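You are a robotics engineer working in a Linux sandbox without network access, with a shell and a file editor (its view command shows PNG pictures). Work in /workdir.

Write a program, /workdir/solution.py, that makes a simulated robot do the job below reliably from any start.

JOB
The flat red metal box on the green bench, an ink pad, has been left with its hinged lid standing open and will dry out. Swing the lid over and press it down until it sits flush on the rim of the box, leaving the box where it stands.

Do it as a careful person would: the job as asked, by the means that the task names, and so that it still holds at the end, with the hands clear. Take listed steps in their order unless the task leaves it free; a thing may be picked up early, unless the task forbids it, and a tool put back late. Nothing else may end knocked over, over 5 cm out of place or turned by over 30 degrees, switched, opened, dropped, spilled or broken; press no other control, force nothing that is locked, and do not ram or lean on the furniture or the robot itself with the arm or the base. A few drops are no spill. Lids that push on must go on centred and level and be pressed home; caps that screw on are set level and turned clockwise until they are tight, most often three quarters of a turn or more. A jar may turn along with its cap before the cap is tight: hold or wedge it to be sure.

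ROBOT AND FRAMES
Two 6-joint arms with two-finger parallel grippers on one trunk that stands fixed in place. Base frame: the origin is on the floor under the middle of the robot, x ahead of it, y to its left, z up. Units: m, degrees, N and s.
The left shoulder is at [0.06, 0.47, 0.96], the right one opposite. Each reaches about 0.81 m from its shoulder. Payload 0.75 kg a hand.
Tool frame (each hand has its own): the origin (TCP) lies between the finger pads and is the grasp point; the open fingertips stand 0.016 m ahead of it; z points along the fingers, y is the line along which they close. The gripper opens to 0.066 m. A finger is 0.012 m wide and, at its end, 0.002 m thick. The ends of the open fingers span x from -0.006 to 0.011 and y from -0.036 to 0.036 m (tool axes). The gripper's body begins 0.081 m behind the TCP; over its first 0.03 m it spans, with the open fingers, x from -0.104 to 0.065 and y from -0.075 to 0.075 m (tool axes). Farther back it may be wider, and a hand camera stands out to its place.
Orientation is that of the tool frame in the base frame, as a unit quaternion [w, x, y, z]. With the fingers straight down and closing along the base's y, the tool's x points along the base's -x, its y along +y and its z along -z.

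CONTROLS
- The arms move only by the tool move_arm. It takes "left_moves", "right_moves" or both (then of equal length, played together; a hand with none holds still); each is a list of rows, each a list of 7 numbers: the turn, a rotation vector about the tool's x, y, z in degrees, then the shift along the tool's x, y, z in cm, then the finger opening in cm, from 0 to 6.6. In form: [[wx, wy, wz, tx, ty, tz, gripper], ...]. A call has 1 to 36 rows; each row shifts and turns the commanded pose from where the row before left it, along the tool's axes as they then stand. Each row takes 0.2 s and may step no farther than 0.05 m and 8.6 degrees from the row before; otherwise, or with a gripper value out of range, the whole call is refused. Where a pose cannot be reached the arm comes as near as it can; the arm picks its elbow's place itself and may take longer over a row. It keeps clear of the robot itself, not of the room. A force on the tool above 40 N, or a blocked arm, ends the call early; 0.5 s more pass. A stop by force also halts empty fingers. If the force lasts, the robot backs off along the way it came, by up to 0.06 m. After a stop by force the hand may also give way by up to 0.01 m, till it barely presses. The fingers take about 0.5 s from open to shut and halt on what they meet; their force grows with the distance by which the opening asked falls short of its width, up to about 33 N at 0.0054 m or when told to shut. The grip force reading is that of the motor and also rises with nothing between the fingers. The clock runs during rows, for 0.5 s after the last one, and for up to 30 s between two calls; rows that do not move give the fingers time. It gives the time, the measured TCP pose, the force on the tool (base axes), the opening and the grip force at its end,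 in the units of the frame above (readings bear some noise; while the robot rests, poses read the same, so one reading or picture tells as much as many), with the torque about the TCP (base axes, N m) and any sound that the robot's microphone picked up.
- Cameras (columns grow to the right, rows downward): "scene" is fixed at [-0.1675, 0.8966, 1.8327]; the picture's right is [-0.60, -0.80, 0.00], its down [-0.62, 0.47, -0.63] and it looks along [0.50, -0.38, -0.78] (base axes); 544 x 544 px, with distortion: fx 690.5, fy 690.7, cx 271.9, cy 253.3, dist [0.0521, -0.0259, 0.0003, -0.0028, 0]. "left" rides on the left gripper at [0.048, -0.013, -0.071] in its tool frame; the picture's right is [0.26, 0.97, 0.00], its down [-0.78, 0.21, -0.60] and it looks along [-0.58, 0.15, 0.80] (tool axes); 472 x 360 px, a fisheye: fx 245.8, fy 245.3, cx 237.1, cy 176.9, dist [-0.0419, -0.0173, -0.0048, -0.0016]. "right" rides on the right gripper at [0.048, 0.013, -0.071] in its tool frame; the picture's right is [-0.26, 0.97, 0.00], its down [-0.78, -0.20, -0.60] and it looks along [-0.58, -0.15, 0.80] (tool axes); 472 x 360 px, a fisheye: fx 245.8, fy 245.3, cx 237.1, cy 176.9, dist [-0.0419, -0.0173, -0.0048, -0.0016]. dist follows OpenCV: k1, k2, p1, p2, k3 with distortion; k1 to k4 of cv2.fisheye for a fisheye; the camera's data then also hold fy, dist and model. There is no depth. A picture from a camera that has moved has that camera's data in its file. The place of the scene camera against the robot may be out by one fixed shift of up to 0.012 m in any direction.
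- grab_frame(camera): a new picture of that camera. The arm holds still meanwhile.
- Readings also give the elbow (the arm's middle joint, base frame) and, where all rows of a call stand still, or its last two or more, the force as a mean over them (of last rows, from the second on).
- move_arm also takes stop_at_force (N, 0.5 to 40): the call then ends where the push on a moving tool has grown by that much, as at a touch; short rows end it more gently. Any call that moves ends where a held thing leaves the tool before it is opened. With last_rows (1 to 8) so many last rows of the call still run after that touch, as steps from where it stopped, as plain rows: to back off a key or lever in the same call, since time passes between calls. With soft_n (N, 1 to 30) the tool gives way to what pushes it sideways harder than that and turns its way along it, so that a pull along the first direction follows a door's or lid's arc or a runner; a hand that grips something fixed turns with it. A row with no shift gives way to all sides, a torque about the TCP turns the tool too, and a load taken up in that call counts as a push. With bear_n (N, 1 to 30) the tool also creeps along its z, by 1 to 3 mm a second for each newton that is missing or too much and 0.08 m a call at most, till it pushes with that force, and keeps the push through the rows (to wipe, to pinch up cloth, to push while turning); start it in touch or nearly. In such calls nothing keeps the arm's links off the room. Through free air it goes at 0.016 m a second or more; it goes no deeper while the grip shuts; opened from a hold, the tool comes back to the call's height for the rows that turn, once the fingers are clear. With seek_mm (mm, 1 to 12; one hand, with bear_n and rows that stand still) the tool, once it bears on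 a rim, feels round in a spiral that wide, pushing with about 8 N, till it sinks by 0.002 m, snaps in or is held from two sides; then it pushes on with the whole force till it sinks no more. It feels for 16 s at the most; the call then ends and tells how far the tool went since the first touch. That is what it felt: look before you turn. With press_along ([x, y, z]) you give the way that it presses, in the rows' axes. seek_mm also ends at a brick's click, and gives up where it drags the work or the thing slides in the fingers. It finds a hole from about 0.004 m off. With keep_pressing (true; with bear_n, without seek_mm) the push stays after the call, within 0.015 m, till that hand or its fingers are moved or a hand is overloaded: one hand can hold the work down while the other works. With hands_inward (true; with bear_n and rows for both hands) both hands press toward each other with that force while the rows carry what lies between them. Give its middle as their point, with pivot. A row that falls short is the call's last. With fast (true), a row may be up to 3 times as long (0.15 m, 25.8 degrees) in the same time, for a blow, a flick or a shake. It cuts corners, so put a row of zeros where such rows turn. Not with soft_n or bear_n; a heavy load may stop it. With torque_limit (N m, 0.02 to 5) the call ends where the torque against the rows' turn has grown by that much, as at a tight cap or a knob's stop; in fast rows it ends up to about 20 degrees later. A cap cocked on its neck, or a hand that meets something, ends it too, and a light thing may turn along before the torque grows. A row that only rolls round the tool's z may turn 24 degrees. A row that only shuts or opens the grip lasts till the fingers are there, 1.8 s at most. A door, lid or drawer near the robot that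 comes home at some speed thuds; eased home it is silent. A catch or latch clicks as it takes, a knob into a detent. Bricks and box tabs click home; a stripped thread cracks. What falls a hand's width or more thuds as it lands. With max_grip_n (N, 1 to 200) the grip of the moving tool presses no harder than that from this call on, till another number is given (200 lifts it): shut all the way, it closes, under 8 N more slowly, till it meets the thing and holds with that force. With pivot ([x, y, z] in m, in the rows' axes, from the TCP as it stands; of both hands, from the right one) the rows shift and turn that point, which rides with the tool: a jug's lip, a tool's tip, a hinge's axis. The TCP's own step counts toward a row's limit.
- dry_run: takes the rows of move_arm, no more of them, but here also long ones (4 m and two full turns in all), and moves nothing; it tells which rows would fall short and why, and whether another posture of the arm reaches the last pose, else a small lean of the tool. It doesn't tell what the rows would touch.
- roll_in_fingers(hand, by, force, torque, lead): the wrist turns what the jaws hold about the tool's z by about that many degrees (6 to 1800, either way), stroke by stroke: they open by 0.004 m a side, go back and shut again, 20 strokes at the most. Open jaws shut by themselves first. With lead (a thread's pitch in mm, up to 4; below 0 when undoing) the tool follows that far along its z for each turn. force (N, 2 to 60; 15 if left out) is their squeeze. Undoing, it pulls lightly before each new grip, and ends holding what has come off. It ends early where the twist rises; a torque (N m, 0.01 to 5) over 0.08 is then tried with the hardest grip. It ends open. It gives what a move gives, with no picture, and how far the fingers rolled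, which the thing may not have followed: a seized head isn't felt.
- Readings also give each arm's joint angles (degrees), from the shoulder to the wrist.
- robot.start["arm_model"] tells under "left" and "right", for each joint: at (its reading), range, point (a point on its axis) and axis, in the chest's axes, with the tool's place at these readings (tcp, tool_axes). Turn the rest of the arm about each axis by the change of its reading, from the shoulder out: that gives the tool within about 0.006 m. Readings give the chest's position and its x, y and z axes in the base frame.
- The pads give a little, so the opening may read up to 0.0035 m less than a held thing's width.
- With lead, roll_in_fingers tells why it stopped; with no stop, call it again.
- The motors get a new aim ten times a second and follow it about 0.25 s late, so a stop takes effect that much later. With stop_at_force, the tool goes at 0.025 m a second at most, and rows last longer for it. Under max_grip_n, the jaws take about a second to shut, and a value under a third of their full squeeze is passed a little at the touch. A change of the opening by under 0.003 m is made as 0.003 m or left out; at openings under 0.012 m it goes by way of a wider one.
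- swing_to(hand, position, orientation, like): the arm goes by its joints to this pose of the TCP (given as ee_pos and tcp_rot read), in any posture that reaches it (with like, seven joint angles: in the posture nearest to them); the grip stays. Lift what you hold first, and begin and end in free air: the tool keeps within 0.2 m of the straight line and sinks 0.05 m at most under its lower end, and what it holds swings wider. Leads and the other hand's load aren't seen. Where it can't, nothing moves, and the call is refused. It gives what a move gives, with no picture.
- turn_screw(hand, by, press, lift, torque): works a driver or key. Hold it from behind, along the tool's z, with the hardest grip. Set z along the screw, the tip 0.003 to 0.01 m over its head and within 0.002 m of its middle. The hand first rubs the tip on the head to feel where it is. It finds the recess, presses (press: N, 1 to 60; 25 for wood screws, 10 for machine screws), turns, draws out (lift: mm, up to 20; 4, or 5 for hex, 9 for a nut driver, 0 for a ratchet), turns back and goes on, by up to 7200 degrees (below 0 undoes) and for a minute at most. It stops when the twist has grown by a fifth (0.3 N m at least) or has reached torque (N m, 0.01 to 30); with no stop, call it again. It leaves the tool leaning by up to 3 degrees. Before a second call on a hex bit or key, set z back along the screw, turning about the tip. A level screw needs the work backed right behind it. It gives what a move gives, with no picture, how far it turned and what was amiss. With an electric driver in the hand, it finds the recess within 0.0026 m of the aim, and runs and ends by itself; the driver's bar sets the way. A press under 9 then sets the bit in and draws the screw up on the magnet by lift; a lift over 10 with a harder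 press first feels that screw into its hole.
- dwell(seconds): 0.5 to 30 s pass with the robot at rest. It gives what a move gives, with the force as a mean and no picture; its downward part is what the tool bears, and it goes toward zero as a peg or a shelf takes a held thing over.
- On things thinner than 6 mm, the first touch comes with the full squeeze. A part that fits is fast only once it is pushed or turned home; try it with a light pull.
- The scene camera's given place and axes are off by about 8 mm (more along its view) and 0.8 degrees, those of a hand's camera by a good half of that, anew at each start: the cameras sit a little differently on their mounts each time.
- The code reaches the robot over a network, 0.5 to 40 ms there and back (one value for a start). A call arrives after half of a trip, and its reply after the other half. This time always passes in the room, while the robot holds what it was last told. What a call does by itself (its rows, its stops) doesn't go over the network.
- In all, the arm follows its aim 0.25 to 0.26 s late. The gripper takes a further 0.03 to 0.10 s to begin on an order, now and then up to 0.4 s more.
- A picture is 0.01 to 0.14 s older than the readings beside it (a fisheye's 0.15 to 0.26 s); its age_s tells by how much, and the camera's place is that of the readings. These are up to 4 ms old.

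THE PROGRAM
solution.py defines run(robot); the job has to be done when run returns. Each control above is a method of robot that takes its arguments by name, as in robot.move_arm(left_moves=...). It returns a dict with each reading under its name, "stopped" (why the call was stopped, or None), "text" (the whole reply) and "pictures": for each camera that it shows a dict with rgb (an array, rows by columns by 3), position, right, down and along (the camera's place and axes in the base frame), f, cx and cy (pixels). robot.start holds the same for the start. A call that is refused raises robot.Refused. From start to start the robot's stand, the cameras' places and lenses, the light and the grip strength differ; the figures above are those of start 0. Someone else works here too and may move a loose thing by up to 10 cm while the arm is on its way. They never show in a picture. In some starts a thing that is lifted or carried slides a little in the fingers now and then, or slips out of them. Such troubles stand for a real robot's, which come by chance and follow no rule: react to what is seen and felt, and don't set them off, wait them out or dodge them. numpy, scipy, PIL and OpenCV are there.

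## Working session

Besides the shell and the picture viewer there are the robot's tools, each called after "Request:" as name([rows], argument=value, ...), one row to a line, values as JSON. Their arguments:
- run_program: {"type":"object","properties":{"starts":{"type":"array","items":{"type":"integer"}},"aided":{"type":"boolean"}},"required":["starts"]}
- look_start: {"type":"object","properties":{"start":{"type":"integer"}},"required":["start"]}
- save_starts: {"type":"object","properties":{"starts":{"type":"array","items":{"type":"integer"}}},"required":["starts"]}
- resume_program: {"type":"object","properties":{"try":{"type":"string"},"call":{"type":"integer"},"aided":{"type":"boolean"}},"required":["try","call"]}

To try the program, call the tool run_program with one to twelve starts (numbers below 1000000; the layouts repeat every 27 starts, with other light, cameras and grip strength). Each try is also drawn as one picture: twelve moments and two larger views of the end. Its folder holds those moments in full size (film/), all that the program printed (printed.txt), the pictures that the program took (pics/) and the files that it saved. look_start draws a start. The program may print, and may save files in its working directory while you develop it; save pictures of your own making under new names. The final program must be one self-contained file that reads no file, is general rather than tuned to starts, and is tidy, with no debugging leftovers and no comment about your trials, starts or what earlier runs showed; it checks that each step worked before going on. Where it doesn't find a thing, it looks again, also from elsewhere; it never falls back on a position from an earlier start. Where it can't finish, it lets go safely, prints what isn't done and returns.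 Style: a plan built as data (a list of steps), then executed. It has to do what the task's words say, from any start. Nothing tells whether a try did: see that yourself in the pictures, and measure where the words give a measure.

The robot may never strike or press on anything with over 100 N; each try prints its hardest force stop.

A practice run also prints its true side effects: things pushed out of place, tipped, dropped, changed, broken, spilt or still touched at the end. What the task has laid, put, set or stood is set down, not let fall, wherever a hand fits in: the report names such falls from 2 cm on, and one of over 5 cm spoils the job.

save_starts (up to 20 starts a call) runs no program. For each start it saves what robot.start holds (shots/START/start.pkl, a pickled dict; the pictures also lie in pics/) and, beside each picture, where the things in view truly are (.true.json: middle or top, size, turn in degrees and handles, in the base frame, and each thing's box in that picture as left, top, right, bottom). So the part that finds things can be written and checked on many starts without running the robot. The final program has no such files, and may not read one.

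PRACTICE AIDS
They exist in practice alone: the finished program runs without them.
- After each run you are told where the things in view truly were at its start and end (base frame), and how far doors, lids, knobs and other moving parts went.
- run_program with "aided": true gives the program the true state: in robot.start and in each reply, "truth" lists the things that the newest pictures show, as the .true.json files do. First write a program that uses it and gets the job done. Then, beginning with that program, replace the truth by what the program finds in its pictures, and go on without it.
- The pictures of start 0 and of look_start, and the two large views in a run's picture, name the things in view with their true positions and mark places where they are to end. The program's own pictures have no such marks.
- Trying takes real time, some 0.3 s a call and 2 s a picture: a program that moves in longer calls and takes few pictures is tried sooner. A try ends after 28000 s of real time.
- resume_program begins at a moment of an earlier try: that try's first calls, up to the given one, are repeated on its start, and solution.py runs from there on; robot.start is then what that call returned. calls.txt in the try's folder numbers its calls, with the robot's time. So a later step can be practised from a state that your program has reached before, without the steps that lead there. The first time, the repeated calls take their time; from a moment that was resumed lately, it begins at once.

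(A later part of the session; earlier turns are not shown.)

Request:
run_program(starts=[0,19], aided=true)

```text
start 0: the program ran to its end; ended at 22 s after 37 calls; force stops 0; side effects: none; picture: runs/004_start0/film.png
truly, at the start (base frame, m): ink pad lid middle [0.58, 0.736, 0.803], turned to 110.4 degrees (shut 0.0, open 120.0); ink pad middle [0.535, 0.697, 0.765], turned -49.0 degrees
truly, at the end (base frame, m): ink pad lid middle [0.533, 0.695, 0.775], turned to -0.0 degrees (shut 0.0, open 120.0); ink pad middle [0.534, 0.696, 0.765], turned -49.0 degrees; tape strip middle [0.779, 0.68, 0.76], turned -50.0 degrees; round sticker middle [0.772, 0.758, 0.76], turned 21.0 degrees
truly, parts that move: ink pad lid turns from 0 (shut) to 120 (open) degrees: 110.4 at the start, -0 to 110.4 on the way, -0 at the end
2 t 13.2 err mm [ -2.7675  -2.5268 -17.0106] rot [-1.5  1.7 -0. ] F [18.5, 9.7, -7.2] stop None pics []
     q [-25.2, 36.5, 0.0, 86.7, 0.1, 47.1, 14.9] lid 3.7 [0.564, 0.722, 0.768] 0 None
  grab left [3.7, [0.564, 0.722, 0.768]] [[0.535, 0.697, 0.765], -49.0, 0]
arc15 2 t 14.2 err mm [  0.4206  -0.6633 -10.5388] rot [-1.1  0.9 -0. ] F [17.6, 9.6, -1.9] stop None pics []
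     q [-25.0, 36.0, 0.0, 89.2, 0.0, 44.2, 15.3] lid 2.4 [0.564, 0.722, 0.768] 0 None
  grab left [2.4, [0.564, 0.722, 0.768]] [[0.535, 0.697, 0.765], -49.0, 0]
press 2 t 15.2 err mm [ 3.1413  1.5478 -0.1504] rot [-0.5 -0.2  0. ] F [16.4, 9.5, 3.8] stop None pics []
     q [-24.9, 35.5, 0.0, 91.0, 0.0, 41.5, 15.4] lid -0.0 [0.564, 0.722, 0.768] 0 None
  grab left [-0.0, [0.564, 0.722, 0.768]] [[0.535, 0.697, 0.765], -49.0, 0]
press 3 t 16.3 err mm [3.2413 1.6478 5.5496] rot [-0.4 -0.6  0. ] F [10.6, 5.6, 10.3] stop None pics []
     q [-24.9, 35.5, 0.0, 91.2, -0.1, 41.1, 15.5] lid -0.0 [0.564, 0.722, 0.768] 0 None
3, -0.0004, 1.0]]
  grab left [-0.0, [0.564, 0.722, 0.768]] [[0.535, 0.697, 0.765], -49.0, 0]
press 3 t 17.5 err mm [ 4.2413  1.9478 11.2496] rot [-0.1 -1.   0. ] F [6.4, 4.5, 17.4] stop None pics []
     q [-24.9, 35.5, 0.0, 91.4, -0.1, 40.4, 15.5] lid -0.0 [0.564, 0.722, 0.768] 0 None
5, -0.0005, 1.0]]
  grab left [-0.0, [0.564, 0.722, 0.768]] [[0.535, 0.697, 0.765], -49.0, 0]
press 3 t 18.7 err mm [ 6.4413  2.6478 17.6496] rot [ 0.2 -1.7 -0. ] F [-3.1, 0.5, 19.7] stop None pics []
     q [-24.8, 35.5, 0.0, 91.5, -0.1, 39.5, 15.5] lid -0.0 [0.564, 0.722, 0.768] 0 None
4, -0.0004, 1.0]]
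  grab left [-0.0, [0.564, 0.722, 0.768]] [[0.535, 0.697, 0.765], -49.0, 0]
press 3 t 19.9 err mm [ 8.4413  2.9478 23.7496] rot [ 0.5 -2.2  0. ] F [0.1, 0.7, 23.4] stop None pics []
     q [-24.8, 35.5, 0.0, 91.5, -0.1, 38.8, 15.5] lid -0.0 [0.564, 0.722, 0.768] 0 None
5, -0.0005, 1.0]]
  grab left [-0.0, [0.564, 0.722, 0.768]] [[0.535, 0.697, 0.765], -49.0, 0]
up 3 t 21.0 err mm [ -6.5587  -4.2522 -21.3504] rot [-1.6  2.1 -0.1] F [-2.4, -0.8, -9.1] stop None pics []
     q [-24.8, 31.3, 0.0, 90.4, 0.0, 48.8, 15.5] lid -0.0 [0.563, 0.722, 0.768] 0 None
look 4 t 22.4 err mm [ -1.1049   0.4958 -18.8   ] rot [-1.2  2.  -0.2] F [-1.4, 0.5, -9.2] stop None pics []
     q [-22.7, 21.2, 0.0, 88.9, 0.4, 72.2, 17.5] lid -0.0 [0.563, 0.722, 0.768] 0 None
  grab left [-0.0, [0.563, 0.722, 0.768]] [[0.534, 0.696, 0.765], -49.0, 0]
  grab scene [-0.0, [0.563, 0.722, 0.768]] [[0.534, 0.696, 0.765], -49.0, 0]

start 19: the program ran to its end; ended at 22 s after 37 calls; force stops 0; side effects: ink pad was pushed out of place; picture: runs/004_start19/film.png
truly, at the start (base frame, m): ink pad lid middle [0.56, 0.01, 0.803], turned to 110.4 degrees (shut 0.0, open 120.0); ink pad middle [0.5, 0.012, 0.765], turned -92.0 degrees
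truly, at the end (base frame, m): ink pad lid middle [0.396, 0.014, 0.799], turned to 118.8 degrees (shut 0.0, open 120.0); ink pad middle [0.331, 0.007, 0.765], turned -84.0 degrees; tape strip middle [0.668, -0.166, 0.76], turned -92.0 degrees
truly, parts that move: ink pad lid turns from 0 (shut) to 120 (open) degrees: 110.4 at the start, 110.4 to 120 on the way, 118.8 at the end
01, 0.783], -86.0, 29]
arc30 2 t 12.8 err mm [ -0.1835   3.4849 -18.7384] rot [1.2 1.3 0.3] F [15.9, -16.0, -7.0] stop None pics []
     q [48.0, 44.7, 0.0, 79.3, -11.7, 21.5, 49.9] lid 120.0 [0.395, 0.012, 0.768] 38 None
  grab left [120.0, [0.395, 0.012, 0.768]] [[0.362, 0.01, 0.789], -85.0, 38]
arc15 2 t 13.8 err mm [  0.8186   1.4329 -11.2666] rot [0.8 0.9 0.3] F [12.4, -13.9, -4.7] stop None pics []
     q [48.7, 44.6, 0.0, 81.0, -14.3, 19.5, 53.1] lid 120.0 [0.386, 0.012, 0.768] 42 None
  grab left [120.0, [0.386, 0.012, 0.768]] [[0.355, 0.01, 0.792], -86.0, 42]
press 2 t 14.8 err mm [ 3.1491  0.9939 -1.4782] rot [0.2 0.4 0.3] F [8.5, -8.5, -0.6] stop None pics []
     q [49.0, 44.6, 0.0, 82.2, -16.6, 17.6, 55.7] lid 120.0 [0.383, 0.012, 0.769] 45 None
  grab left [120.0, [0.383, 0.012, 0.769]] [[0.353, 0.01, 0.794], -87.0, 45]
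press 3 t 15.9 err mm [ 2.9491 -0.9061  4.8218] rot [-0.2 -0.1  0.2] F [4.9, -5.7, 3.8] stop None pics []
     q [49.1, 44.7, 0.0, 82.4, -17.4, 16.8, 56.5] lid 120.0 [0.382, 0.012, 0.769] 44 None
0]]
  grab left [120.0, [0.382, 0.012, 0.769]] [[0.352, 0.01, 0.793], -87.0, 44]
press 3 t 17.1 err mm [ 3.0491 -1.5061  9.1218] rot [-0.6 -0.5  0.2] F [2.2, -0.7, 5.8] stop None pics []
     q [49.2, 44.9, 0.0, 82.5, -18.4, 16.1, 57.6] lid 120.0 [0.381, 0.012, 0.769] 45 None
0]]
  grab left [120.0, [0.381, 0.012, 0.769]] [[0.352, 0.01, 0.794], -87.0, 45]
press 3 t 18.3 err mm [ 2.4491 -1.2061  7.1218] rot [-0.4 -0.2  0.2] F [0.6, 0.4, 5.3] stop None pics []
     q [49.2, 45.8, 0.0, 82.5, -19.0, 15.4, 58.1] lid 120.0 [0.38, 0.012, 0.769] 51 None
0]]
  grab left [120.0, [0.38, 0.012, 0.769]] [[0.353, 0.01, 0.798], -86.0, 51]
press 3 t 19.5 err mm [ 2.4491 -1.6061 12.0218] rot [-0.4 -0.4  0.2] F [-8.0, 9.1, 12.2] stop None pics []
     q [49.2, 46.0, 0.0, 82.5, -19.6, 15.1, 58.8] lid 120.0 [0.38, 0.012, 0.769] 52 None
02, 0.0001, 1.0]]
  grab left [120.0, [0.38, 0.012, 0.769]] [[0.353, 0.01, 0.798], -86.0, 52]
up 3 t 20.6 err mm [ -2.6509   3.7939 -22.4782] rot [1.2 1.3 0.2] F [5.2, -5.9, -8.0] stop None pics []
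     q [49.2, 40.1, 0.0, 82.5, -12.6, 23.1, 51.6] lid 118.3 [0.37, 0.011, 0.768] 0 None
look 5 t 22.2 err mm [1.4948 1.2968 3.439 ] rot [-0.4 -0.5 -0.2] F [-17.5, 22.7, -5.7] stop None pics []
     q [52.4, 45.6, 0.0, 42.7, 0.0, 87.2, 50.3] lid 118.8 [0.37, 0.011, 0.768] 0 None
  grab left [118.8, [0.37, 0.011, 0.768]] [[0.331, 0.007, 0.765], -84.0, 0]
  grab scene [118.8, [0.37, 0.011, 0.768]] [[0.331, 0.007, 0.765], -84.0, 0]
```

```bash
cd /workdir; cat runs/004_start0/printed.txt | head -42 | cut -c1-200; echo ------; head -42 runs/004_start19/printed.txt | cut -c1-200; ls runs/004_start19 runs/004_start19/pics
```

```text
look lean 0.0
look 9 t 2.4 err mm [-5.1049 -3.1042  0.7   ] rot [-0.5  0.2 -0.6] F [-15.4, -7.5, -1.8] stop None pics []
     q [-22.5, 17.9, 0.0, 90.1, 0.4, 72.4, 17.3] lid 110.4 [0.564, 0.722, 0.768] 0 None
  grab left [110.4, [0.564, 0.722, 0.768]] [[0.535, 0.697, 0.765], -49.0, 0]
lean 12.000000000000002
{'stopped': None, 'text': 'every row is in reach', 'every row is in reach': '', 'truth': [{'name': 'ink pad lid', 'centre': [0.58, 0.736, 0.803], 'handles': [[0.591, 0.745, 0.839]], 'moves': 'turns', 
over 7 t 4.4 err mm [-2.8464 -1.7653 -1.3612] rot [-0.7  0.6 -0.1] F [-28.9, -16.6, -4.4] stop None pics []
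     q [-27.9, 50.8, 0.0, 41.2, 0.4, 76.8, 12.3] lid 110.4 [0.564, 0.722, 0.768] 0 None
down 5 t 5.9 err mm [ 0.3536 -0.2653  4.5388] rot [-0.3 -0.4 -0.1] F [6.1, 2.7, 5.8] stop None pics []
     q [-27.9, 53.6, 0.0, 48.3, 0.6, 66.0, 12.2] lid 107.4 [0.564, 0.722, 0.768] 0 None
  grab left [107.4, [0.564, 0.722, 0.768]] [[0.535, 0.697, 0.765], -49.0, 0]
  grab scene [107.4, [0.564, 0.722, 0.768]] [[0.535, 0.697, 0.765], -49.0, 0]
arc110 4 t 7.3 err mm [ -4.7931  -1.5961 -22.2117] rot [-1.6  2.  -0.1] F [26.4, 14.6, -4.4] stop None pics []
     q [-27.5, 49.7, 0.0, 59.2, 0.6, 61.6, 12.5] lid 79.6 [0.564, 0.722, 0.768] 0 None
  grab left [79.6, [0.564, 0.722, 0.768]] [[0.535, 0.697, 0.765], -49.0, 0]
arc100 2 t 8.3 err mm [ -4.3586  -2.0231 -22.5023] rot [-1.7  2.  -0.1] F [26.1, 13.3, -4.7] stop None pics []
     q [-27.2, 47.3, 0.0, 63.1, 0.6, 60.2, 12.8] lid 76.2 [0.564, 0.722, 0.768] 0 None
  grab left [76.1, [0.564, 0.722, 0.768]] [[0.535, 0.697, 0.765], -49.0, 0]
arc90 2 t 9.3 err mm [ -3.2561  -2.45   -22.3504] rot [-1.7  1.9 -0.1] F [23.5, 14.1, -4.4] stop None pics []
     q [-26.9, 45.0, 0.0, 66.8, 0.5, 58.7, 13.1] lid 70.1 [0.564, 0.722, 0.768] 0 None
  grab left [70.0, [0.564, 0.722, 0.768]] [[0.535, 0.697, 0.765], -49.0, 0]
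arc75 2 t 10.2 err mm [ -3.3956  -1.635  -19.7941] rot [-1.6  1.8 -0.1] F [22.9, 12.9, -5.3] stop None pics []
     q [-26.6, 41.6, 0.0, 72.7, 0.5, 56.1, 13.4] lid 51.9 [0.564, 0.722, 0.768] 0 None
  grab left [51.7, [0.564, 0.722, 0.768]] [[0.535, 0.697, 0.765], -49.0, 0]
arc60 2 t 11.2 err mm [ -2.239   -1.4801 -19.1119] rot [-1.5  1.8 -0. ] F [21.0, 11.7, -5.1] stop None pics []
     q [-26.0, 39.3, 0.0, 77.7, 0.3, 53.4, 14.0] lid 35.9 [0.564, 0.722, 0.768] 0 None
  grab left [35.7, [0.564, 0.722, 0.768]] [[0.535, 0.697, 0.765], -49.0, 0]
arc45 2 t 12.2 err mm [ -3.0877  -1.8705 -18.1478] rot [-1.5  1.7 -0. ] F [20.1, 10.3, -5.7] stop None pics []
     q [-25.7, 37.3, 0.0, 82.8, 0.2, 50.2, 14.5] lid 3.7 [0.564, 0.722, 0.768] 0 None
  grab left [3.7, [0.564, 0.722, 0.768]] [[0.535, 0.697, 0.765], -49.0, 0]
arc30 2 t 13.2 err mm [ -2.7675  -2.5268 -17.0106] rot [-1.5  1.7 -0. ] F [18.5, 9.7, -7.2] stop None pics []
     q [-25.2, 36.5, 0.0, 86.7, 0.1, 47.1, 14.9] lid 3.7 [0.564, 0.722, 0.768] 0 None
  grab left [3.7, [0.564, 0.722, 0.768]] [[0.535, 0.697, 0.765], -49.0, 0]
arc15 2 t 14.2 err mm [  0.4206  -0.6633 -10.5388] rot [-1.1  0.9 -0. ] F [17.6, 9.6, -1.9] stop None pics []
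     q [-25.0, 36.0, 0.0, 89.2, 0.0, 44.2, 15.3] lid 2.4 [0.564, 0.722, 0.768] 0 None
  grab left [2.4, [0.564, 0.722, 0.768]] [[0.535, 0.697, 0.765], -49.0, 0]
press 2 t 15.2 err mm [ 3.1413  1.5478 -0.1504] rot [-0.5 -0.2  0. ] F [16.4, 9.5, 3.8] stop None pics []
     q [-24.9, 35.5, 0.0, 91.0, 0.0, 41.5, 15.4] lid -0.0 [0.564, 0.722, 0.768] 0 None
  grab left [-0.0, [0.564, 0.722, 0.768]] [[0.535, 0.697, 0.765], -49.0, 0]
press 3 t 16.3 err mm [3.2413 1.6478 5.5496] rot [-0.4 -0.6  0. ] F [10.6, 5.6, 10.3] stop None pics []
     q [-24.9, 35.5, 0.0, 91.2, -0.1, 41.1, 15.5] lid -0.0 [0.564, 0.722, 0.768] 0 None
3, -0.0004, 1.0]]
------
look lean 4.0
look 7 t 1.9 err mm [-1.0052 -0.0032  3.039 ] rot [-0.1 -0.   0.1] F [-18.5, 23.9, -5.9] stop None pics []
     q [52.6, 46.1, 0.0, 41.7, 0.3, 88.1, 50.7] lid 110.4 [0.538, 0.011, 0.768] 0 None
  grab left [110.4, [0.538, 0.011, 0.768]] [[0.5, 0.012, 0.765], -92.0, 0]
lean 37.0
{'stopped': None, 'text': 'every row is in reach', 'every row is in reach': '', 'truth': [{'name': 'ink pad lid', 'centre': [0.56, 0.01, 0.803], 'handles': [[0.574, 0.01, 0.839]], 'moves': 'turns', 'a
over 7 t 4.0 err mm [-3.3103  0.7947  0.911 ] rot [0.2 0.7 0.3] F [-21.9, 19.9, 0.2] stop None pics []
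     q [41.0, 52.6, 0.0, 44.7, 0.1, 46.3, 33.4] lid 110.4 [0.538, 0.011, 0.768] 0 None
down 5 t 5.5 err mm [ 8.3897 -2.4053 24.511 ] rot [-2.  -1.8  0.5] F [6.7, -4.3, 11.1] stop None pics []
     q [40.6, 56.6, 0.0, 47.3, 0.2, 36.6, 33.3] lid 116.5 [0.538, 0.011, 0.768] 0 None
  grab left [116.5, [0.538, 0.011, 0.768]] [[0.499, 0.012, 0.765], -92.0, 0]
  grab scene [116.6, [0.538, 0.011, 0.768]] [[0.499, 0.012, 0.765], -92.0, 0]
arc110 4 t 6.9 err mm [ -0.8286   4.3903 -20.6395] rot [1.  1.5 0.3] F [23.0, -18.5, -5.8] stop None pics []
     q [42.2, 54.2, 0.0, 57.6, -1.3, 33.0, 35.6] lid 120.0 [0.475, 0.016, 0.767] 28 None
  grab left [120.0, [0.475, 0.016, 0.767]] [[0.44, 0.015, 0.783], -89.0, 28]
arc100 2 t 7.9 err mm [  1.0183   4.7009 -19.9302] rot [0.9 1.4 0.4] F [22.5, -18.2, -4.8] stop None pics []
     q [42.7, 52.2, 0.0, 60.5, -2.2, 32.0, 36.8] lid 120.0 [0.471, 0.015, 0.766] 24 None
  grab left [120.0, [0.471, 0.015, 0.766]] [[0.434, 0.013, 0.779], -87.0, 24]
arc90 2 t 8.9 err mm [ -0.7194   3.393  -20.1782] rot [1.1 1.6 0.2] F [21.5, -18.3, -4.8] stop None pics []
     q [43.6, 50.3, 0.0, 63.6, -2.9, 31.1, 37.9] lid 120.0 [0.461, 0.014, 0.766] 22 None
  grab left [120.0, [0.461, 0.014, 0.766]] [[0.423, 0.012, 0.778], -87.0, 22]
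arc75 2 t 9.8 err mm [ -0.8566   2.9171 -20.8219] rot [1.3 1.6 0.1] F [19.7, -17.7, -6.0] stop None pics []
     q [44.8, 48.0, 0.0, 68.2, -4.6, 29.0, 40.5] lid 120.0 [0.445, 0.014, 0.766] 21 None
  grab left [120.0, [0.445, 0.014, 0.766]] [[0.407, 0.012, 0.778], -87.0, 21]
arc60 2 t 10.8 err mm [  0.3063   2.2532 -19.6397] rot [1.2 1.5 0.3] F [18.0, -17.2, -5.0] stop None pics []
     q [45.9, 46.2, 0.0, 72.3, -6.6, 26.7, 43.3] lid 120.0 [0.429, 0.013, 0.766] 23 None
  grab left [120.0, [0.429, 0.013, 0.766]] [[0.392, 0.011, 0.779], -87.0, 23]
arc45 2 t 11.8 err mm [  0.0155   2.6329 -19.1756] rot [1.1 1.4 0.4] F [17.0, -15.9, -6.4] stop None pics []
     q [47.1, 45.0, 0.0, 76.2, -9.0, 24.0, 46.6] lid 120.0 [0.411, 0.012, 0.767] 29 None
  grab left [120.0, [0.41, 0.012, 0.767]] [[0.375, 0.01, 0.783], -86.0, 29]
arc30 2 t 12.8 err mm [ -0.1835   3.4849 -18.7384] rot [1.2 1.3 0.3] F [15.9, -16.0, -7.0] stop None pics []
     q [48.0, 44.7, 0.0, 79.3, -11.7, 21.5, 49.9] lid 120.0 [0.395, 0.012, 0.768] 38 None
  grab left [120.0, [0.395, 0.012, 0.768]] [[0.362, 0.01, 0.789], -85.0, 38]
arc15 2 t 13.8 err mm [  0.8186   1.4329 -11.2666] rot [0.8 0.9 0.3] F [12.4, -13.9, -4.7] stop None pics []
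     q [48.7, 44.6, 0.0, 81.0, -14.3, 19.5, 53.1] lid 120.0 [0.386, 0.012, 0.768] 42 None
  grab left [120.0, [0.386, 0.012, 0.768]] [[0.355, 0.01, 0.792], -86.0, 42]
press 2 t 14.8 err mm [ 3.1491  0.9939 -1.4782] rot [0.2 0.4 0.3] F [8.5, -8.5, -0.6] stop None pics []
     q [49.0, 44.6, 0.0, 82.2, -16.6, 17.6, 55.7] lid 120.0 [0.383, 0.012, 0.769] 45 None
  grab left [120.0, [0.383, 0.012, 0.769]] [[0.353, 0.01, 0.794], -87.0, 45]
press 3 t 15.9 err mm [ 2.9491 -0.9061  4.8218] rot [-0.2 -0.1  0.2] F [4.9, -5.7, 3.8] stop None pics []
     q [49.1, 44.7, 0.0, 82.4, -17.4, 16.8, 56.5] lid 120.0 [0.382, 0.012, 0.769] 44 None
0]]
runs/004_start19:
calls.txt
film
film.png
log.pkl
pics
printed.txt
solution.py

runs/004_start19/pics:
000_left.json
000_left.png
000_right.json
000_right.png
000_scene.json
000_scene.png
002_left.json
002_left.png
007_left.json
007_left.png
008_scene.json
008_scene.png
010_left.json
010_left.png
012_left.json
012_left.png
014_left.json
014_left.png
016_left.json
016_left.png
019_left.json
019_left.png
021_left.json
021_left.png
023_left.json
023_left.png
025_left.json
025_left.png
027_left.json
027_left.png
030_left.json
030_left.png
032_left.json
032_left.png
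034_left.json
034_left.png
036_left.json
036_left.png
040_left.json
040_left.png
041_scene.json
041_scene.png
```

View /workdir/runs/004_start19/film.png

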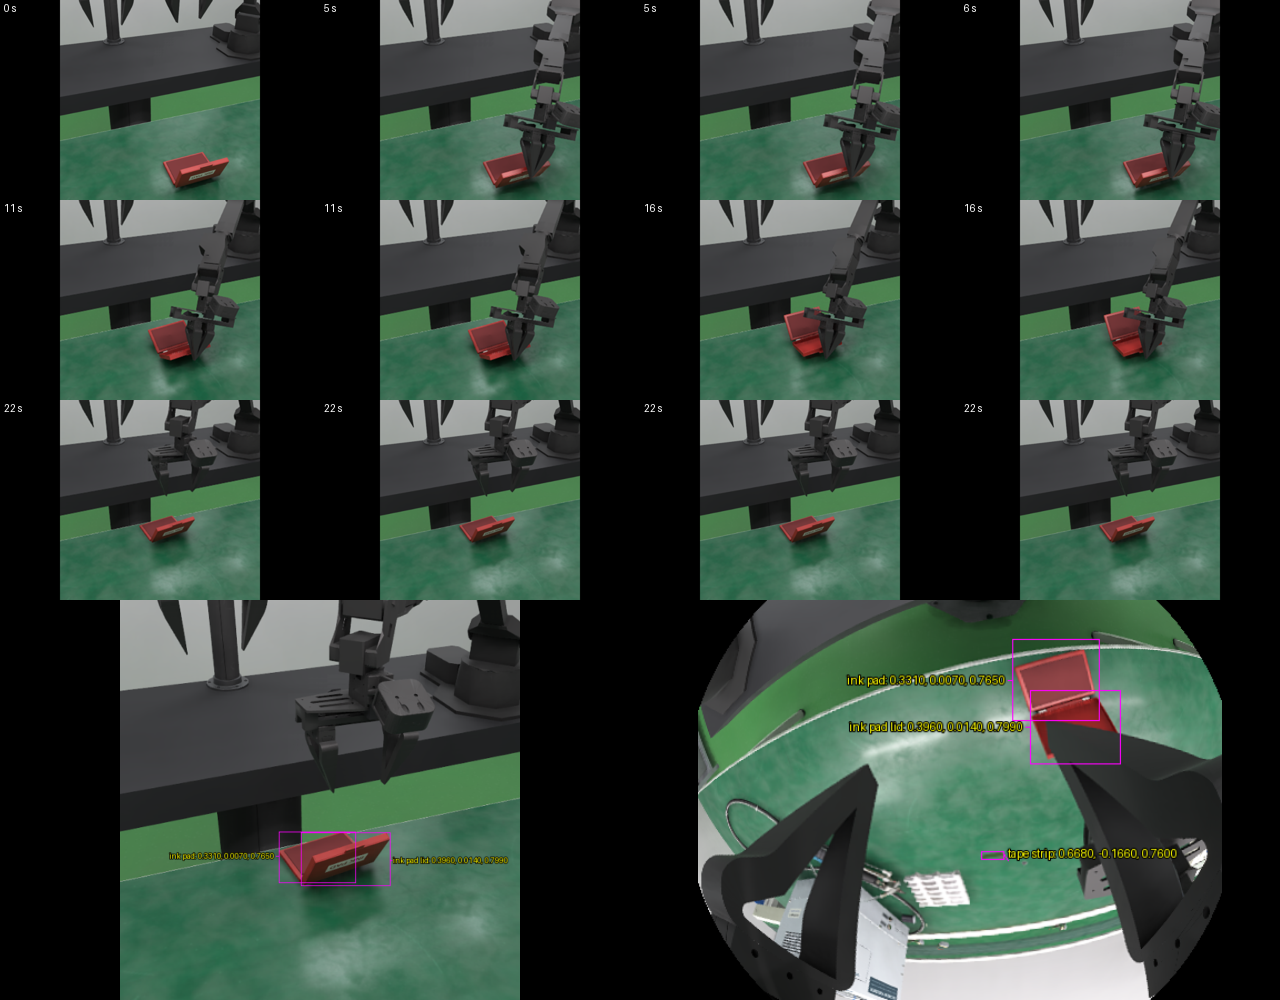

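View /workdir/runs/004_start0/film.png

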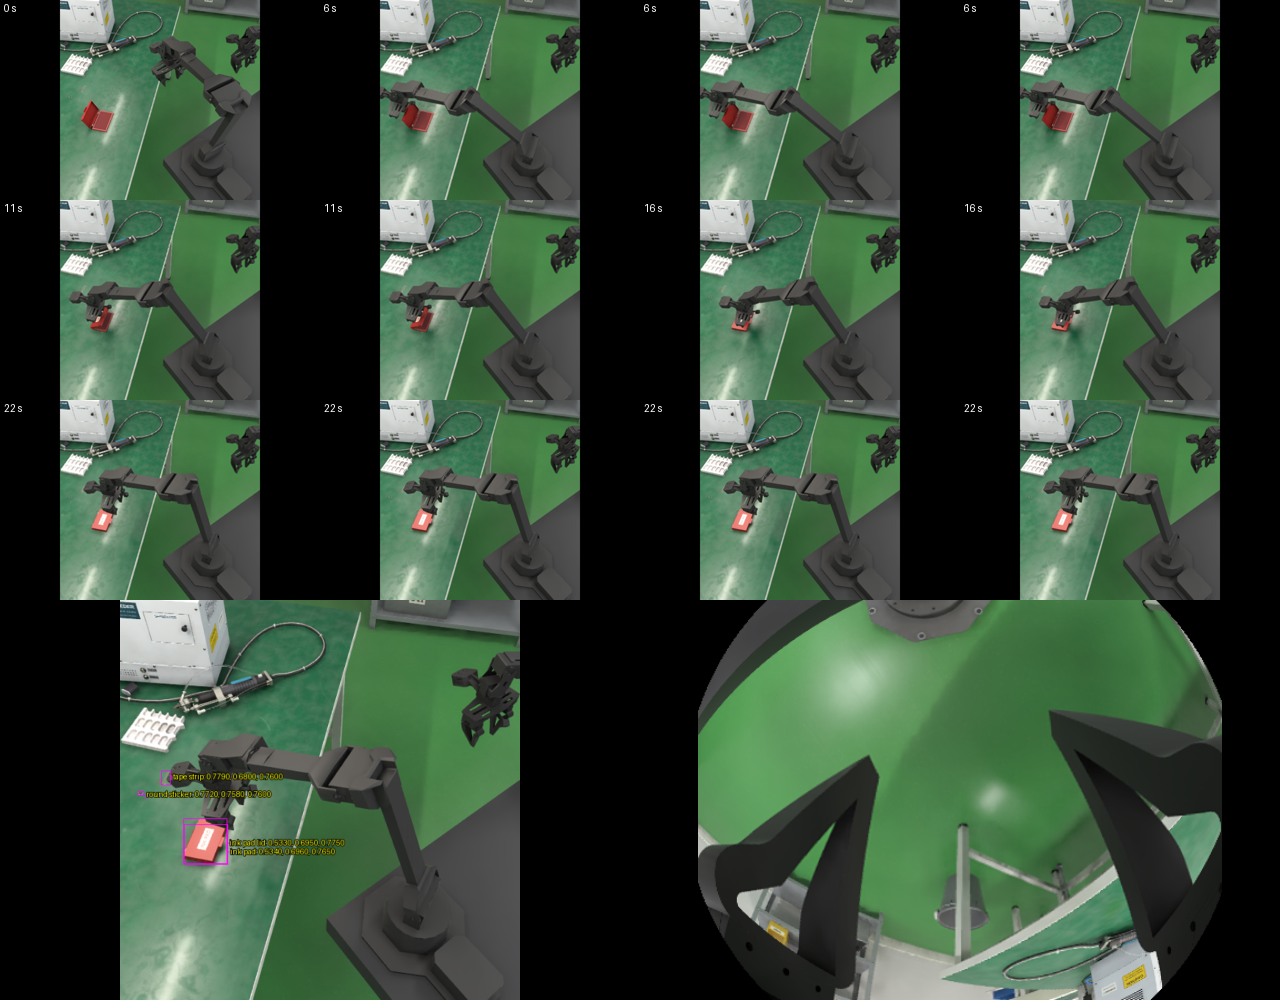

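```bash
cd /workdir; cat > dev/mont.py <<'E'
import sys,numpy as np
from PIL import Image,ImageDraw
out,cols,scale=sys.argv[1],int(sys.argv[2]),float(sys.argv[3])
ims=[Image.open(f).convert('RGB') for f in sys.argv[4:]]
w=int(max(i.width for i in ims)*scale);h=int(max(i.height for i in ims)*scale)
M=Image.new('RGB',(w*cols,h*((len(ims)+cols-1)//cols)))
for k,(i,f) in enumerate(zip(ims,sys.argv[4:])):
    i=i.resize((int(i.width*scale),int(i.height*scale)),Image.BICUBIC); ImageDraw.Draw(i).text((3,3),f[-32:],fill=(255,255,0))
    M.paste(i,((k%cols)*w,(k//cols)*h))
M.save(out)
E
P=runs/004_start0/pics; ls $P | grep png | tr '\n' ' '; python3 dev/mont.py dev/a.png 3 1.1 $P/002_left.png $P/007_left.png $P/010_left.png $P/016_left.png $P/021_left.png $P/027_left.png $P/040_left.png runs/004_start19/pics/002_left.png runs/004_start19/pics/007_left.png
cat runs/004_start0/calls.txt | head -20 | cut -c1-200
python3 - <<'E'
import pickle
L=pickle.load(open('/workdir/runs/004_start0/log.pkl','rb'))
keys=set(L[0][3])
for n,p,R,r in L:
    ex=[k for k in r if k not in keys]
    if ex: print(n,ex,[r[k] for k in ex if k!='pictures'])
print(L[1][3]['text'])
E
```

```text
000_left.png 000_right.png 000_scene.png 002_left.png 007_left.png 008_scene.png 010_left.png 012_left.png 014_left.png 016_left.png 019_left.png 021_left.png 023_left.png 025_left.png 027_left.png 030_left.png 032_left.png 034_left.png 036_left.png 040_left.png 041_scene.png 1 2.4 s move_arm
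2 2.4 s grab_frame
3 2.4 s dry_run
4 4.4 s move_arm
5 5.9 s move_arm
6 5.9 s grab_frame
7 6.0 s grab_frame
8 7.3 s move_arm
9 7.3 s grab_frame
10 8.3 s move_arm
11 8.3 s grab_frame
12 9.3 s move_arm
13 9.3 s grab_frame
14 10.2 s move_arm
15 10.3 s grab_frame
16 11.2 s move_arm
17 11.3 s grab_frame
18 12.2 s move_arm
19 12.2 s grab_frame
20 13.2 s move_arm
look ['taken'] ['']
down ['taken'] ['']
down ['taken'] ['']
arc110 ['taken'] ['']
arc100 ['taken'] ['']
arc90 ['taken'] ['']
arc75 ['taken'] ['']
arc60 ['taken'] ['']
arc45 ['taken'] ['']
arc30 ['taken'] ['']
arc15 ['taken'] ['']
press ['heard'] ['click']
press ['taken'] ['']
press ['taken'] ['']
press ['taken'] ['']
press ['taken'] ['']
press ['taken'] ['']
end ['taken'] ['']
end ['taken'] ['']
taken
```

View /workdir/dev/a.png

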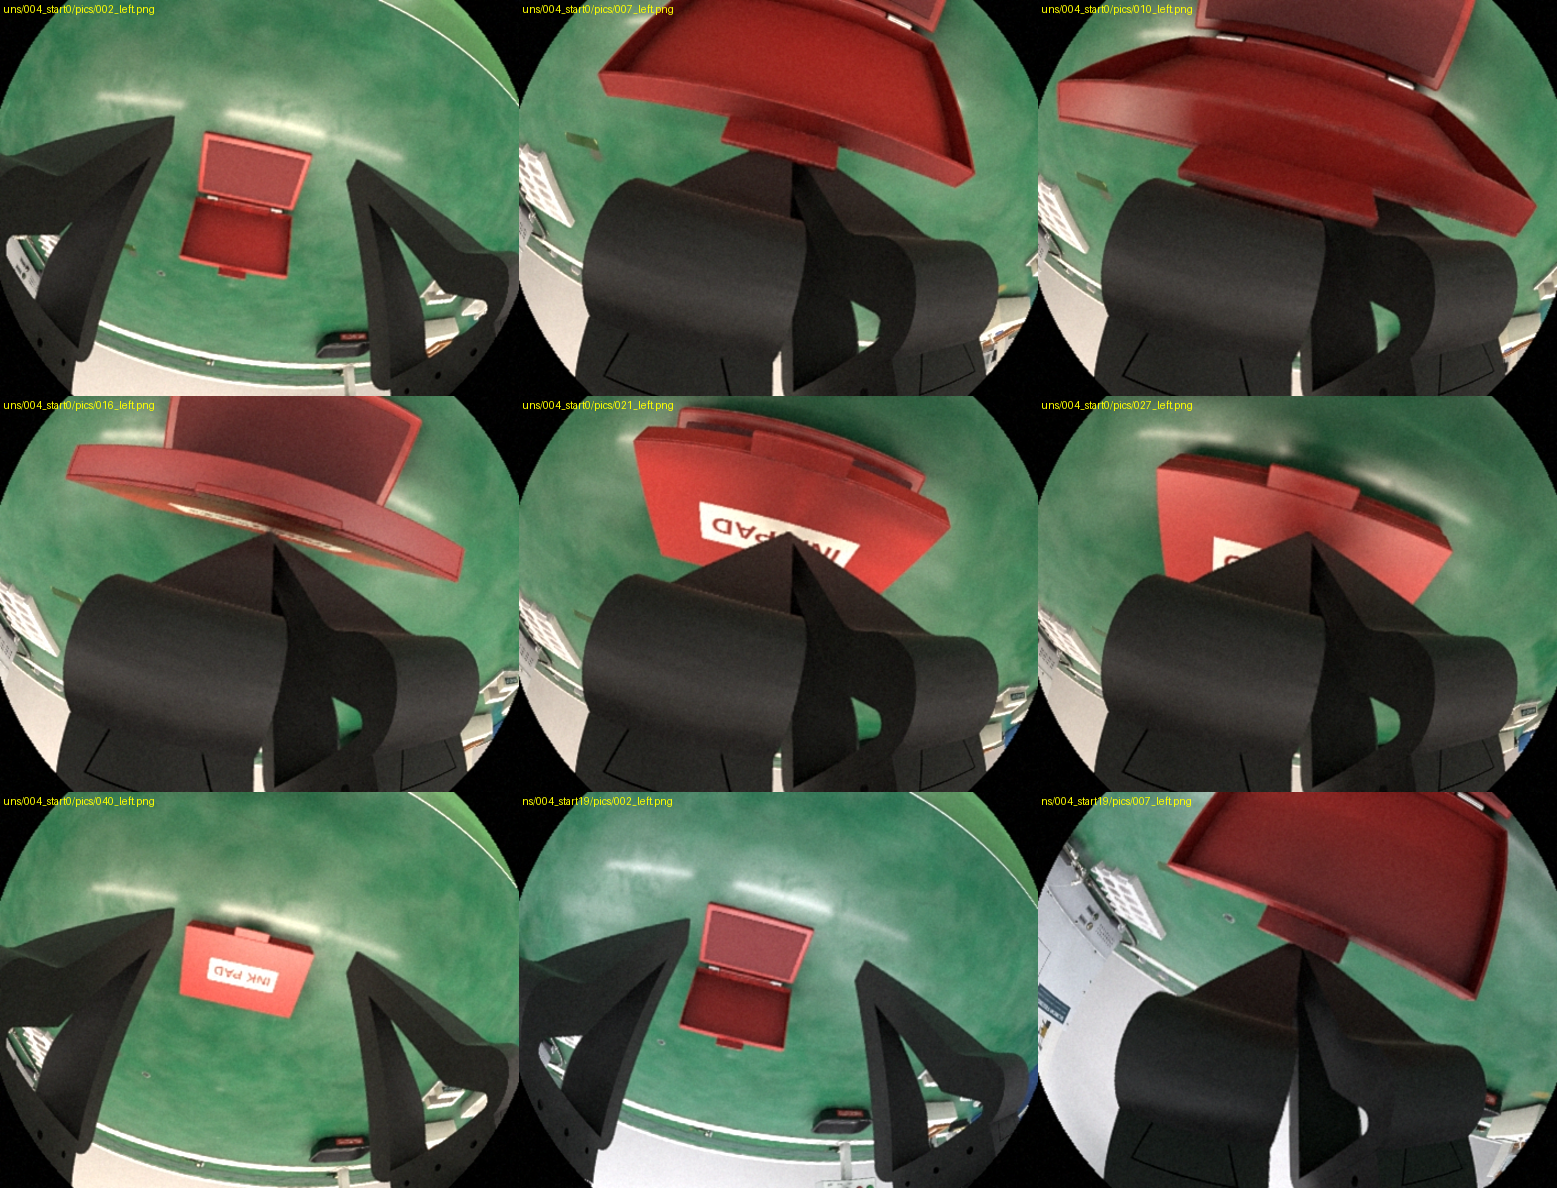

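```bash
cd /workdir; cat > dev/vis.py <<'E'
import cv2
import numpy as np
from dataclasses import dataclass, replace
from scipy.ndimage import map_coordinates
from scipy.spatial.transform import Rotation

UP = np.array([0.0, 0.0, 1.0])
BENCH_GUESS = 0.76
# pad frame: origin mid hinge, x to the back, y along hinge, z up
DIM = dict(front=-0.074, back=-0.002, half=0.055, foot=-0.008, rim=0.0,
           lfront=-0.074, lback=-0.002, lhalf=0.055, llow=0.0, ltop=0.009,
           tfront=-0.082, thalf=0.015, tlow=0.0075, ttop=0.009)
def boxes(d):
    return [(False, np.array([d['front'], -d['half'], d['foot']]), np.array([d['back'], d['half'], d['rim']])),
            (True, np.array([d['lfront'], -d['lhalf'], d['llow']]), np.array([d['lback'], d['lhalf'], d['ltop']])),
            (True, np.array([d['tfront'], -d['thalf'], d['tlow']]), np.array([d['lfront'], d['thalf'], d['ttop']]))]
PARTS = boxes(DIM)

def unit(v):
    return np.asarray(v, float) / np.linalg.norm(v)

def turn(vector):
    return Rotation.from_rotvec(vector, degrees=True).as_matrix()

@dataclass(frozen=True)
class Pad:
    hinge: np.ndarray
    axes: np.ndarray
    angle: float

    def frame(self, on_lid):
        return self.axes @ turn([0, self.angle, 0]) if on_lid else self.axes

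    def place(self, points, on_lid=False):
        return self.hinge + np.asarray(points) @ self.frame(on_lid).T

    def nudged(self, step):
        return Pad(self.hinge + step[:3] / 1000, turn(step[3:6]) @ self.axes, self.angle + step[6])

class View:
    def __init__(self, picture):
        self.origin = np.array(picture["position"], float)
        self.axes = np.array([picture[k] for k in ("right", "down", "along")], float)
        self.focal = np.array([picture["f"], picture.get("fy", picture["f"])])
        self.centre = np.array([picture["cx"], picture["cy"]])
        self.dist = np.array(picture["dist"], float)
        self.fisheye = picture["model"] == "fisheye"
        rgb = cv2.GaussianBlur(picture["rgb"].astype(np.float32), (0, 0), 0.7)
        r, g, b = np.moveaxis(rgb, 2, 0)
        self.rgb = picture['rgb']
        self.redness = r - g
        self.red = (r - np.maximum(g, b) > 0.17 * r + 8) & (np.abs(g - b) < 0.5 * (r - np.minimum(g, b)))
        self.dark = ~self.red & (rgb.max(axis=2) < 95) & (g - r < 0.15 * g + 3)

    def project(self, points):
        local = (points - self.origin) @ self.axes.T
        if self.fisheye:
            side = np.maximum(np.hypot(local[:, 0], local[:, 1]), 1e-9)
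            theta = np.minimum(np.arctan2(side, local[:, 2]), 1.35)
            bent = theta * np.polyval([*self.dist[::-1], 1], theta ** 2)
            flat = local[:, :2] * (bent / side)[:, None]
        else:
            k1, k2, p1, p2, k3 = self.dist
            x, y = np.clip(local[:, :2] / np.maximum(local[:, 2:], 1e-3), -1, 1).T
            r2 = x * x + y * y
            gain = np.polyval([k3, k2, k1, 1], r2)
            flat = np.column_stack([x * gain + 2 * p1 * x * y + p2 * (r2 + 2 * x * x),
                                    y * gain + 2 * p2 * x * y + p1 * (r2 + 2 * y * y)])
        return flat * self.focal + self.centre

    def ray(self, pixel):
        flat = ((np.asarray(pixel, float) - self.centre) / self.focal).reshape(1, 1, 2)
        undistort = cv2.fisheye.undistortPoints if self.fisheye else cv2.undistortPoints
        return unit([*undistort(flat, np.eye(3), self.dist).ravel(), 1.0] @ self.axes)

def outline(view, pad, parts=None, spacing=0.004, ids=False):
    """points on the outer outline: part frame points, edge direction, on_lid flag"""
    parts = parts or PARTS
    found = []
    for index, (on_lid, low, high) in enumerate(parts):
        eye = (view.origin - pad.hinge) @ pad.frame(on_lid)
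        for k in range(3):
            i, j = (k + 1) % 3, (k + 2) % 3
            count = max(1, round((high[k] - low[k]) / spacing))
            for a in (0, 1):
                for b in (0, 1):
                    faces = [eye[m] > high[m] if s else eye[m] < low[m] for m, s in ((i, a), (j, b))]
                    if faces[0] == faces[1]:
                        continue
                    share = np.zeros((count, 3))
                    share[:, i], share[:, j], share[:, k] = a, b, (np.arange(count) + 0.5) / count
                    found += [(index, k, *s) for s in share]
    found = np.array(found)
    index, k, share = found[:, 0].astype(int), found[:, 1].astype(int), found[:, 2:]
    on_lid = np.array([p[0] for p in parts])[index]
    low, high = (np.array([p[n] for p in parts])[index] for n in (1, 2))
    local = low + share * (high - low)
    world = lambda p: np.where(on_lid[:, None], pad.place(p, True), pad.place(p))
    points = world(local)
    free = np.ones(len(points), bool)
    for n, (lid, lo, hi) in enumerate(parts):
        eye = (view.origin - pad.hinge) @ pad.frame(lid)
        rays = (points - view.origin) @ pad.frame(lid)
        t1, t2 = (lo - 3e-4 - eye) / rays, (hi + 3e-4 - eye) / rays
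        free &= (index == n) | (np.minimum(t1, t2).max(axis=1) > np.maximum(t1, t2).min(axis=1))
    pixels = view.project(points)
    along = view.project(world(local + 1e-4 * np.eye(3)[k])) - pixels
    inward = view.project(world(local + 0.01 * ((low + high) / 2 - local))) - pixels
    normal = along[:, ::-1] * [1, -1] / np.linalg.norm(along, axis=1, keepdims=True)
    normal *= -np.sign((normal * inward).sum(axis=1))[:, None]
    if ids: return local[free], on_lid[free], pixels[free], normal[free], index[free], share[free]
    return local[free], on_lid[free], pixels[free], normal[free]

def edges(view, pixels, normal, span):
    offsets = np.arange(-span - 2, span + 2.01, 0.5)
    spots = pixels[:, None] + normal[:, None] * offsets[None, :, None]
    at = [spots[..., 1], spots[..., 0]]
    redness = map_coordinates(view.redness, at, order=1, mode="nearest")
    red = map_coordinates(view.red, at, order=0, cval=0)
    dark = map_coordinates(view.dark, at, order=0, cval=1)
    fall = redness[:, 3:-5] - redness[:, 5:-3]
    valid = red[:, :-8] & ~red[:, 8:] & ~dark[:, 8:]
    best = np.argmax(np.where(valid, fall, 0) , axis=1)
    rows = np.arange(len(best))
    good = valid[rows, best] & (fall[rows, best] > 5)
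    a, b, c = (redness[rows, best + 3 + d] - redness[rows, best + 5 + d] for d in (-1, 0, 1))
    fine = np.clip(0.5 * (a - c) / np.minimum(a - 2 * b + c, -1e-3), -1, 1)
    return offsets[best + 4] + 0.5 * fine, good

def refine(view, pad, sigma, spans=(10, 10, 6, 6, 4, 3, 2, 2), parts=None):
    total = np.zeros(7)
    prior = np.diag(1 / np.asarray(sigma, float) ** 2)
    for span in spans:
        local, on_lid, pixels, normal = outline(view, pad, parts)
        gap, good = edges(view, pixels, normal, span)
        if good.sum() < 15:
            return pad, None
        def seen(p):
            return view.project(np.where(on_lid[:, None], p.place(local, True), p.place(local)))
        slope = np.column_stack([((seen(pad.nudged(0.01 * e)) - pixels) * normal).sum(axis=1) / 0.01 for e in np.eye(7)])
        step = np.zeros(7)
        for _ in range(4):
            weight = good / (1 + ((gap - slope @ step) / (0.3 * span)) ** 2)
            info = slope.T @ (slope * weight[:, None]) + prior
            step = np.linalg.solve(info, slope.T @ (weight * gap) - prior @ total)
        pad, total = pad.nudged(step), total + step
    res = gap - slope @ step
    return pad, dict(n=len(good), good=int(good.sum()), inl=int((good & (np.abs(res) < 1)).sum()), rms=float(np.sqrt(np.mean(res[good] ** 2))), sd=np.sqrt(np.diag(np.linalg.inv(info))))

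def draw(view, pad, scale=4, parts=None, size=None):
    local, on_lid, pixels, normal = outline(view, pad, parts)
    gap, good = edges(view, pixels, normal, 2)
    im = cv2.resize(view.rgb, None, fx=scale, fy=scale, interpolation=cv2.INTER_CUBIC)
    for p, g in zip(pixels, good):
        cv2.circle(im, tuple(np.round((p + 0.5) * scale - 0.5).astype(int)), max(1,scale//3), (255, 255, 0) if g else (0, 255, 255), -1)
    lo, hi = pixels.min(0), pixels.max(0)
    c, h = (lo + hi) / 2 * scale, (hi - lo).max() * 0.6 * scale
    from PIL import Image
    return Image.fromarray(im).crop((int(c[0]-h), int(c[1]-h), int(c[0]+h), int(c[1]+h))).resize((size or 400,)*2, Image.LANCZOS)

def true_pad(things):
    T = {x['name']: x for x in things}
    lid = T['ink pad lid']
    v = unit(lid['axis'])
    return Pad(np.array(lid['pivot']), np.column_stack([np.cross(v, UP), v, UP]), lid['now'])
E
cat > dev/calib.py <<'E'
import sys; sys.path.insert(0,'dev')
from vis import *
import pickle,json
from PIL import Image
np.set_printoptions(precision=2,suppress=True,linewidth=170)
data=[]
for i in range(40):
    s=pickle.load(open(f'shots/{i}/start.pkl','rb'))
    data.append((f's{i}',View(s['pictures']['scene']),true_pad(json.load(open(f'shots/{i}/pics/000_scene.true.json'))['things'])))
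for run,names in (('004_start0',('look','end','down','arc110','arc60','arc45','press')),('004_start19',('look','down'))):
    for n,p,R,r in pickle.load(open(f'runs/{run}/log.pkl','rb')):
        if n in names and 'taken' in r:
            for c,pic in r['pictures'].items():
                if c!='scene': data.append((run+n,View(pic),true_pad(r['truth'])))
ims=[]
for name,view,tp in data:
    pad,q=refine(view,tp,[30,30,30,5,5,5,0.05],spans=(25,25,16,10,10,6,6,4,3,2,2))
    print(name,(pad.hinge-tp.hinge)*1000,Rotation.from_matrix(pad.axes@tp.axes.T).as_rotvec(degrees=True),q and (q['n'],q['good'],q['inl'],round(q['rms'],2)))
    ims.append(np.array(draw(view,pad,size=320)))
sel=ims[:8]+[ims[k] for k in (19,23,27,30)]+ims[40:48]
Image.fromarray(np.vstack([np.hstack(sel[r*5:r*5+5]) for r in range(4)])).save('dev/a.png')
E
python3 dev/calib.py
```

```text
s0 [ 8.28 14.95 16.05] [0.08 1.51 0.83] (197, 158, 150, 0.47)
s1 [-4.79 -2.93  8.23] [-2.1   0.39  0.6 ] (195, 137, 135, 0.31)
s2 [9.41 7.97 3.86] [-1.83 -0.78 -0.79] (195, 144, 140, 0.42)
s3 [12.45 -7.9   8.27] [-0.32 -0.86  0.34] (113, 74, 74, 0.18)
s4 [  8.57 -26.18  -9.21] [ 0.23  2.34 -0.61] (197, 156, 144, 0.48)
s5 [ 0.91  3.59 -1.45] [-0.06  0.14 -0.22] (113, 112, 112, 0.31)
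s6 [13.15  8.82 13.32] [ 1.38 -1.01 -0.99] (193, 138, 137, 0.28)
s7 [-12.65   1.02  -2.58] [-2.09 -0.94  0.71] (195, 138, 138, 0.31)
s8 [-0.83 -4.88 -2.78] [-2.45  0.2   0.41] (195, 142, 140, 0.32)
s9 [-12.99  12.71   2.79] [-1.61  0.23  0.43] (195, 136, 132, 0.36)
s10 [-7.44 -3.12  4.44] [ 0.51 -0.24 -0.22] (116, 116, 116, 0.31)
s11 [11.82  1.23 -3.43] [-0.55 -0.51 -0.23] (110, 104, 104, 0.27)
s12 [21.88 15.74 79.25] [ -2.92 -17.33   2.35] (105, 43, 38, 0.84)
s13 [-10.16  -2.72  14.6 ] [-0.04  0.48 -0.63] (118, 108, 106, 0.37)
s14 [ 4.    5.1  -5.45] [-0.26 -1.38  0.22] (117, 99, 98, 0.29)
s15 [-14.75  -9.58   7.43] [-0.76 -0.28  1.2 ] (119, 85, 84, 0.35)
s16 [ 1.35 -0.5   2.85] [-0.61 -0.3   0.96] (117, 86, 85, 0.23)
s17 [-17.44  -3.86   0.19] [ 0.95 -0.43 -0.22] (114, 95, 93, 0.37)
s18 [-3.77 -7.27 -2.78] [ 0.51 -0.19 -0.94] (119, 92, 91, 0.29)
s19 [-3.99  8.22 -7.02] [-1.36 -0.64  0.6 ] (118, 110, 103, 0.49)
s20 [ 23.65 -20.96  57.06] [ 2.02 -1.12 -2.28] (114, 47, 43, 0.69)
s21 [ -0.94 -11.79   4.44] [-0.57  0.31 -0.61] (129, 94, 94, 0.27)
s22 [-16.58   6.     4.1 ] [-1.43  0.03  0.64] (123, 105, 104, 0.31)
s23 [13.69 -8.5  26.2 ] [ 2.01 -1.06  1.01] (197, 134, 113, 0.89)
s24 [ 3.   -6.53  1.99] [-0.27 -0.22  0.75] (127, 114, 111, 0.34)
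s25 [  7.84   5.9  -10.5 ] [ 1.41 -0.26 -1.63] (120, 96, 89, 0.5)
s26 [8.7  8.83 5.91] [ 0.42  0.21 -0.93] (107, 101, 99, 0.23)
s27 [-20.28  -2.62   8.79] [-0.37  0.34  0.9 ] (115, 95, 94, 0.37)
s28 [-13.29   3.73  -2.09] [-1.54  0.71  0.13] (195, 138, 138, 0.32)
s29 [1.87 8.59 8.53] [1.29 0.87 0.37] (196, 156, 147, 0.46)
s30 [-14.72  16.86   1.09] [ 2.17 -0.13  0.75] (197, 157, 135, 0.71)
s31 [-10.39  -0.81  14.48] [-2.13 -0.45  0.87] (195, 145, 135, 0.46)
s32 [10.97 -4.19  9.1 ] [-0.49 -0.32  0.23] (118, 81, 81, 0.29)
s33 [4.6  1.37 3.3 ] [ 2.05 -0.54  0.83] (195, 149, 141, 0.44)
s34 [14.54  5.67 26.32] [0.9  0.52 0.42] (195, 144, 127, 0.58)
s35 [-15.49  12.26   3.23] [-0.39 -0.96 -0.28] (197, 154, 143, 0.53)
s36 [27.46  3.99  9.8 ] [-1.59  0.25 -0.45] (195, 138, 138, 0.3)
s37 [-14.91  -5.16  -5.75] [ 0.31 -0.24 -0.61] (118, 114, 114, 0.36)
s38 [ 2.46 -1.86  7.25] [ 0.51 -0.65 -0.56] (129, 80, 80, 0.23)
s39 [-22.75  -0.99  -5.43] [-0.14 -0.06  0.04] (117, 98, 98, 0.32)
004_start0look [-9.83 14.08  3.55] [3.58 0.02 1.98] (198, 156, 144, 0.64)
004_start0down [-4.65 -5.25  2.59] [0.04 2.35 1.06] (194, 71, 61, 0.9)
004_start0arc110 [-4.91 -7.75  3.85] [-0.91  1.9   0.84] (192, 82, 63, 1.0)
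004_start0arc60 [-6.52 -7.01  4.83] [0.42 2.75 0.85] (125, 79, 72, 0.61)
004_start0arc45 [-9.41 -8.47  5.99] [-8.64 10.2   0.51] (102, 62, 59, 0.51)
004_start0press [-4.1  -7.14  5.22] [3.11 0.83 0.78] (100, 58, 56, 0.49)
004_start0press [-3.94 -7.24  5.04] [3.08 1.06 0.85] (100, 57, 56, 0.34)
004_start0press [-3.75 -7.1   4.78] [2.93 0.94 0.81] (100, 58, 54, 0.5)
004_start0press [-3.65 -7.49  4.38] [2.93 1.09 0.81] (100, 59, 59, 0.35)
004_start0press [-3.28 -7.69  4.63] [2.94 1.08 0.82] (100, 60, 59, 0.33)
004_start0end [-14.08  -1.17   8.76] [1.71 3.14 0.91] (102, 99, 91, 0.44)
004_start19look [  1.38 -16.31  -1.63] [-2.38 -1.17 -1.73] (198, 157, 143, 0.68)
004_start19down [ 2.04 -1.68  5.72] [-0.36 -2.06  0.49] (193, 65, 61, 0.46)
```

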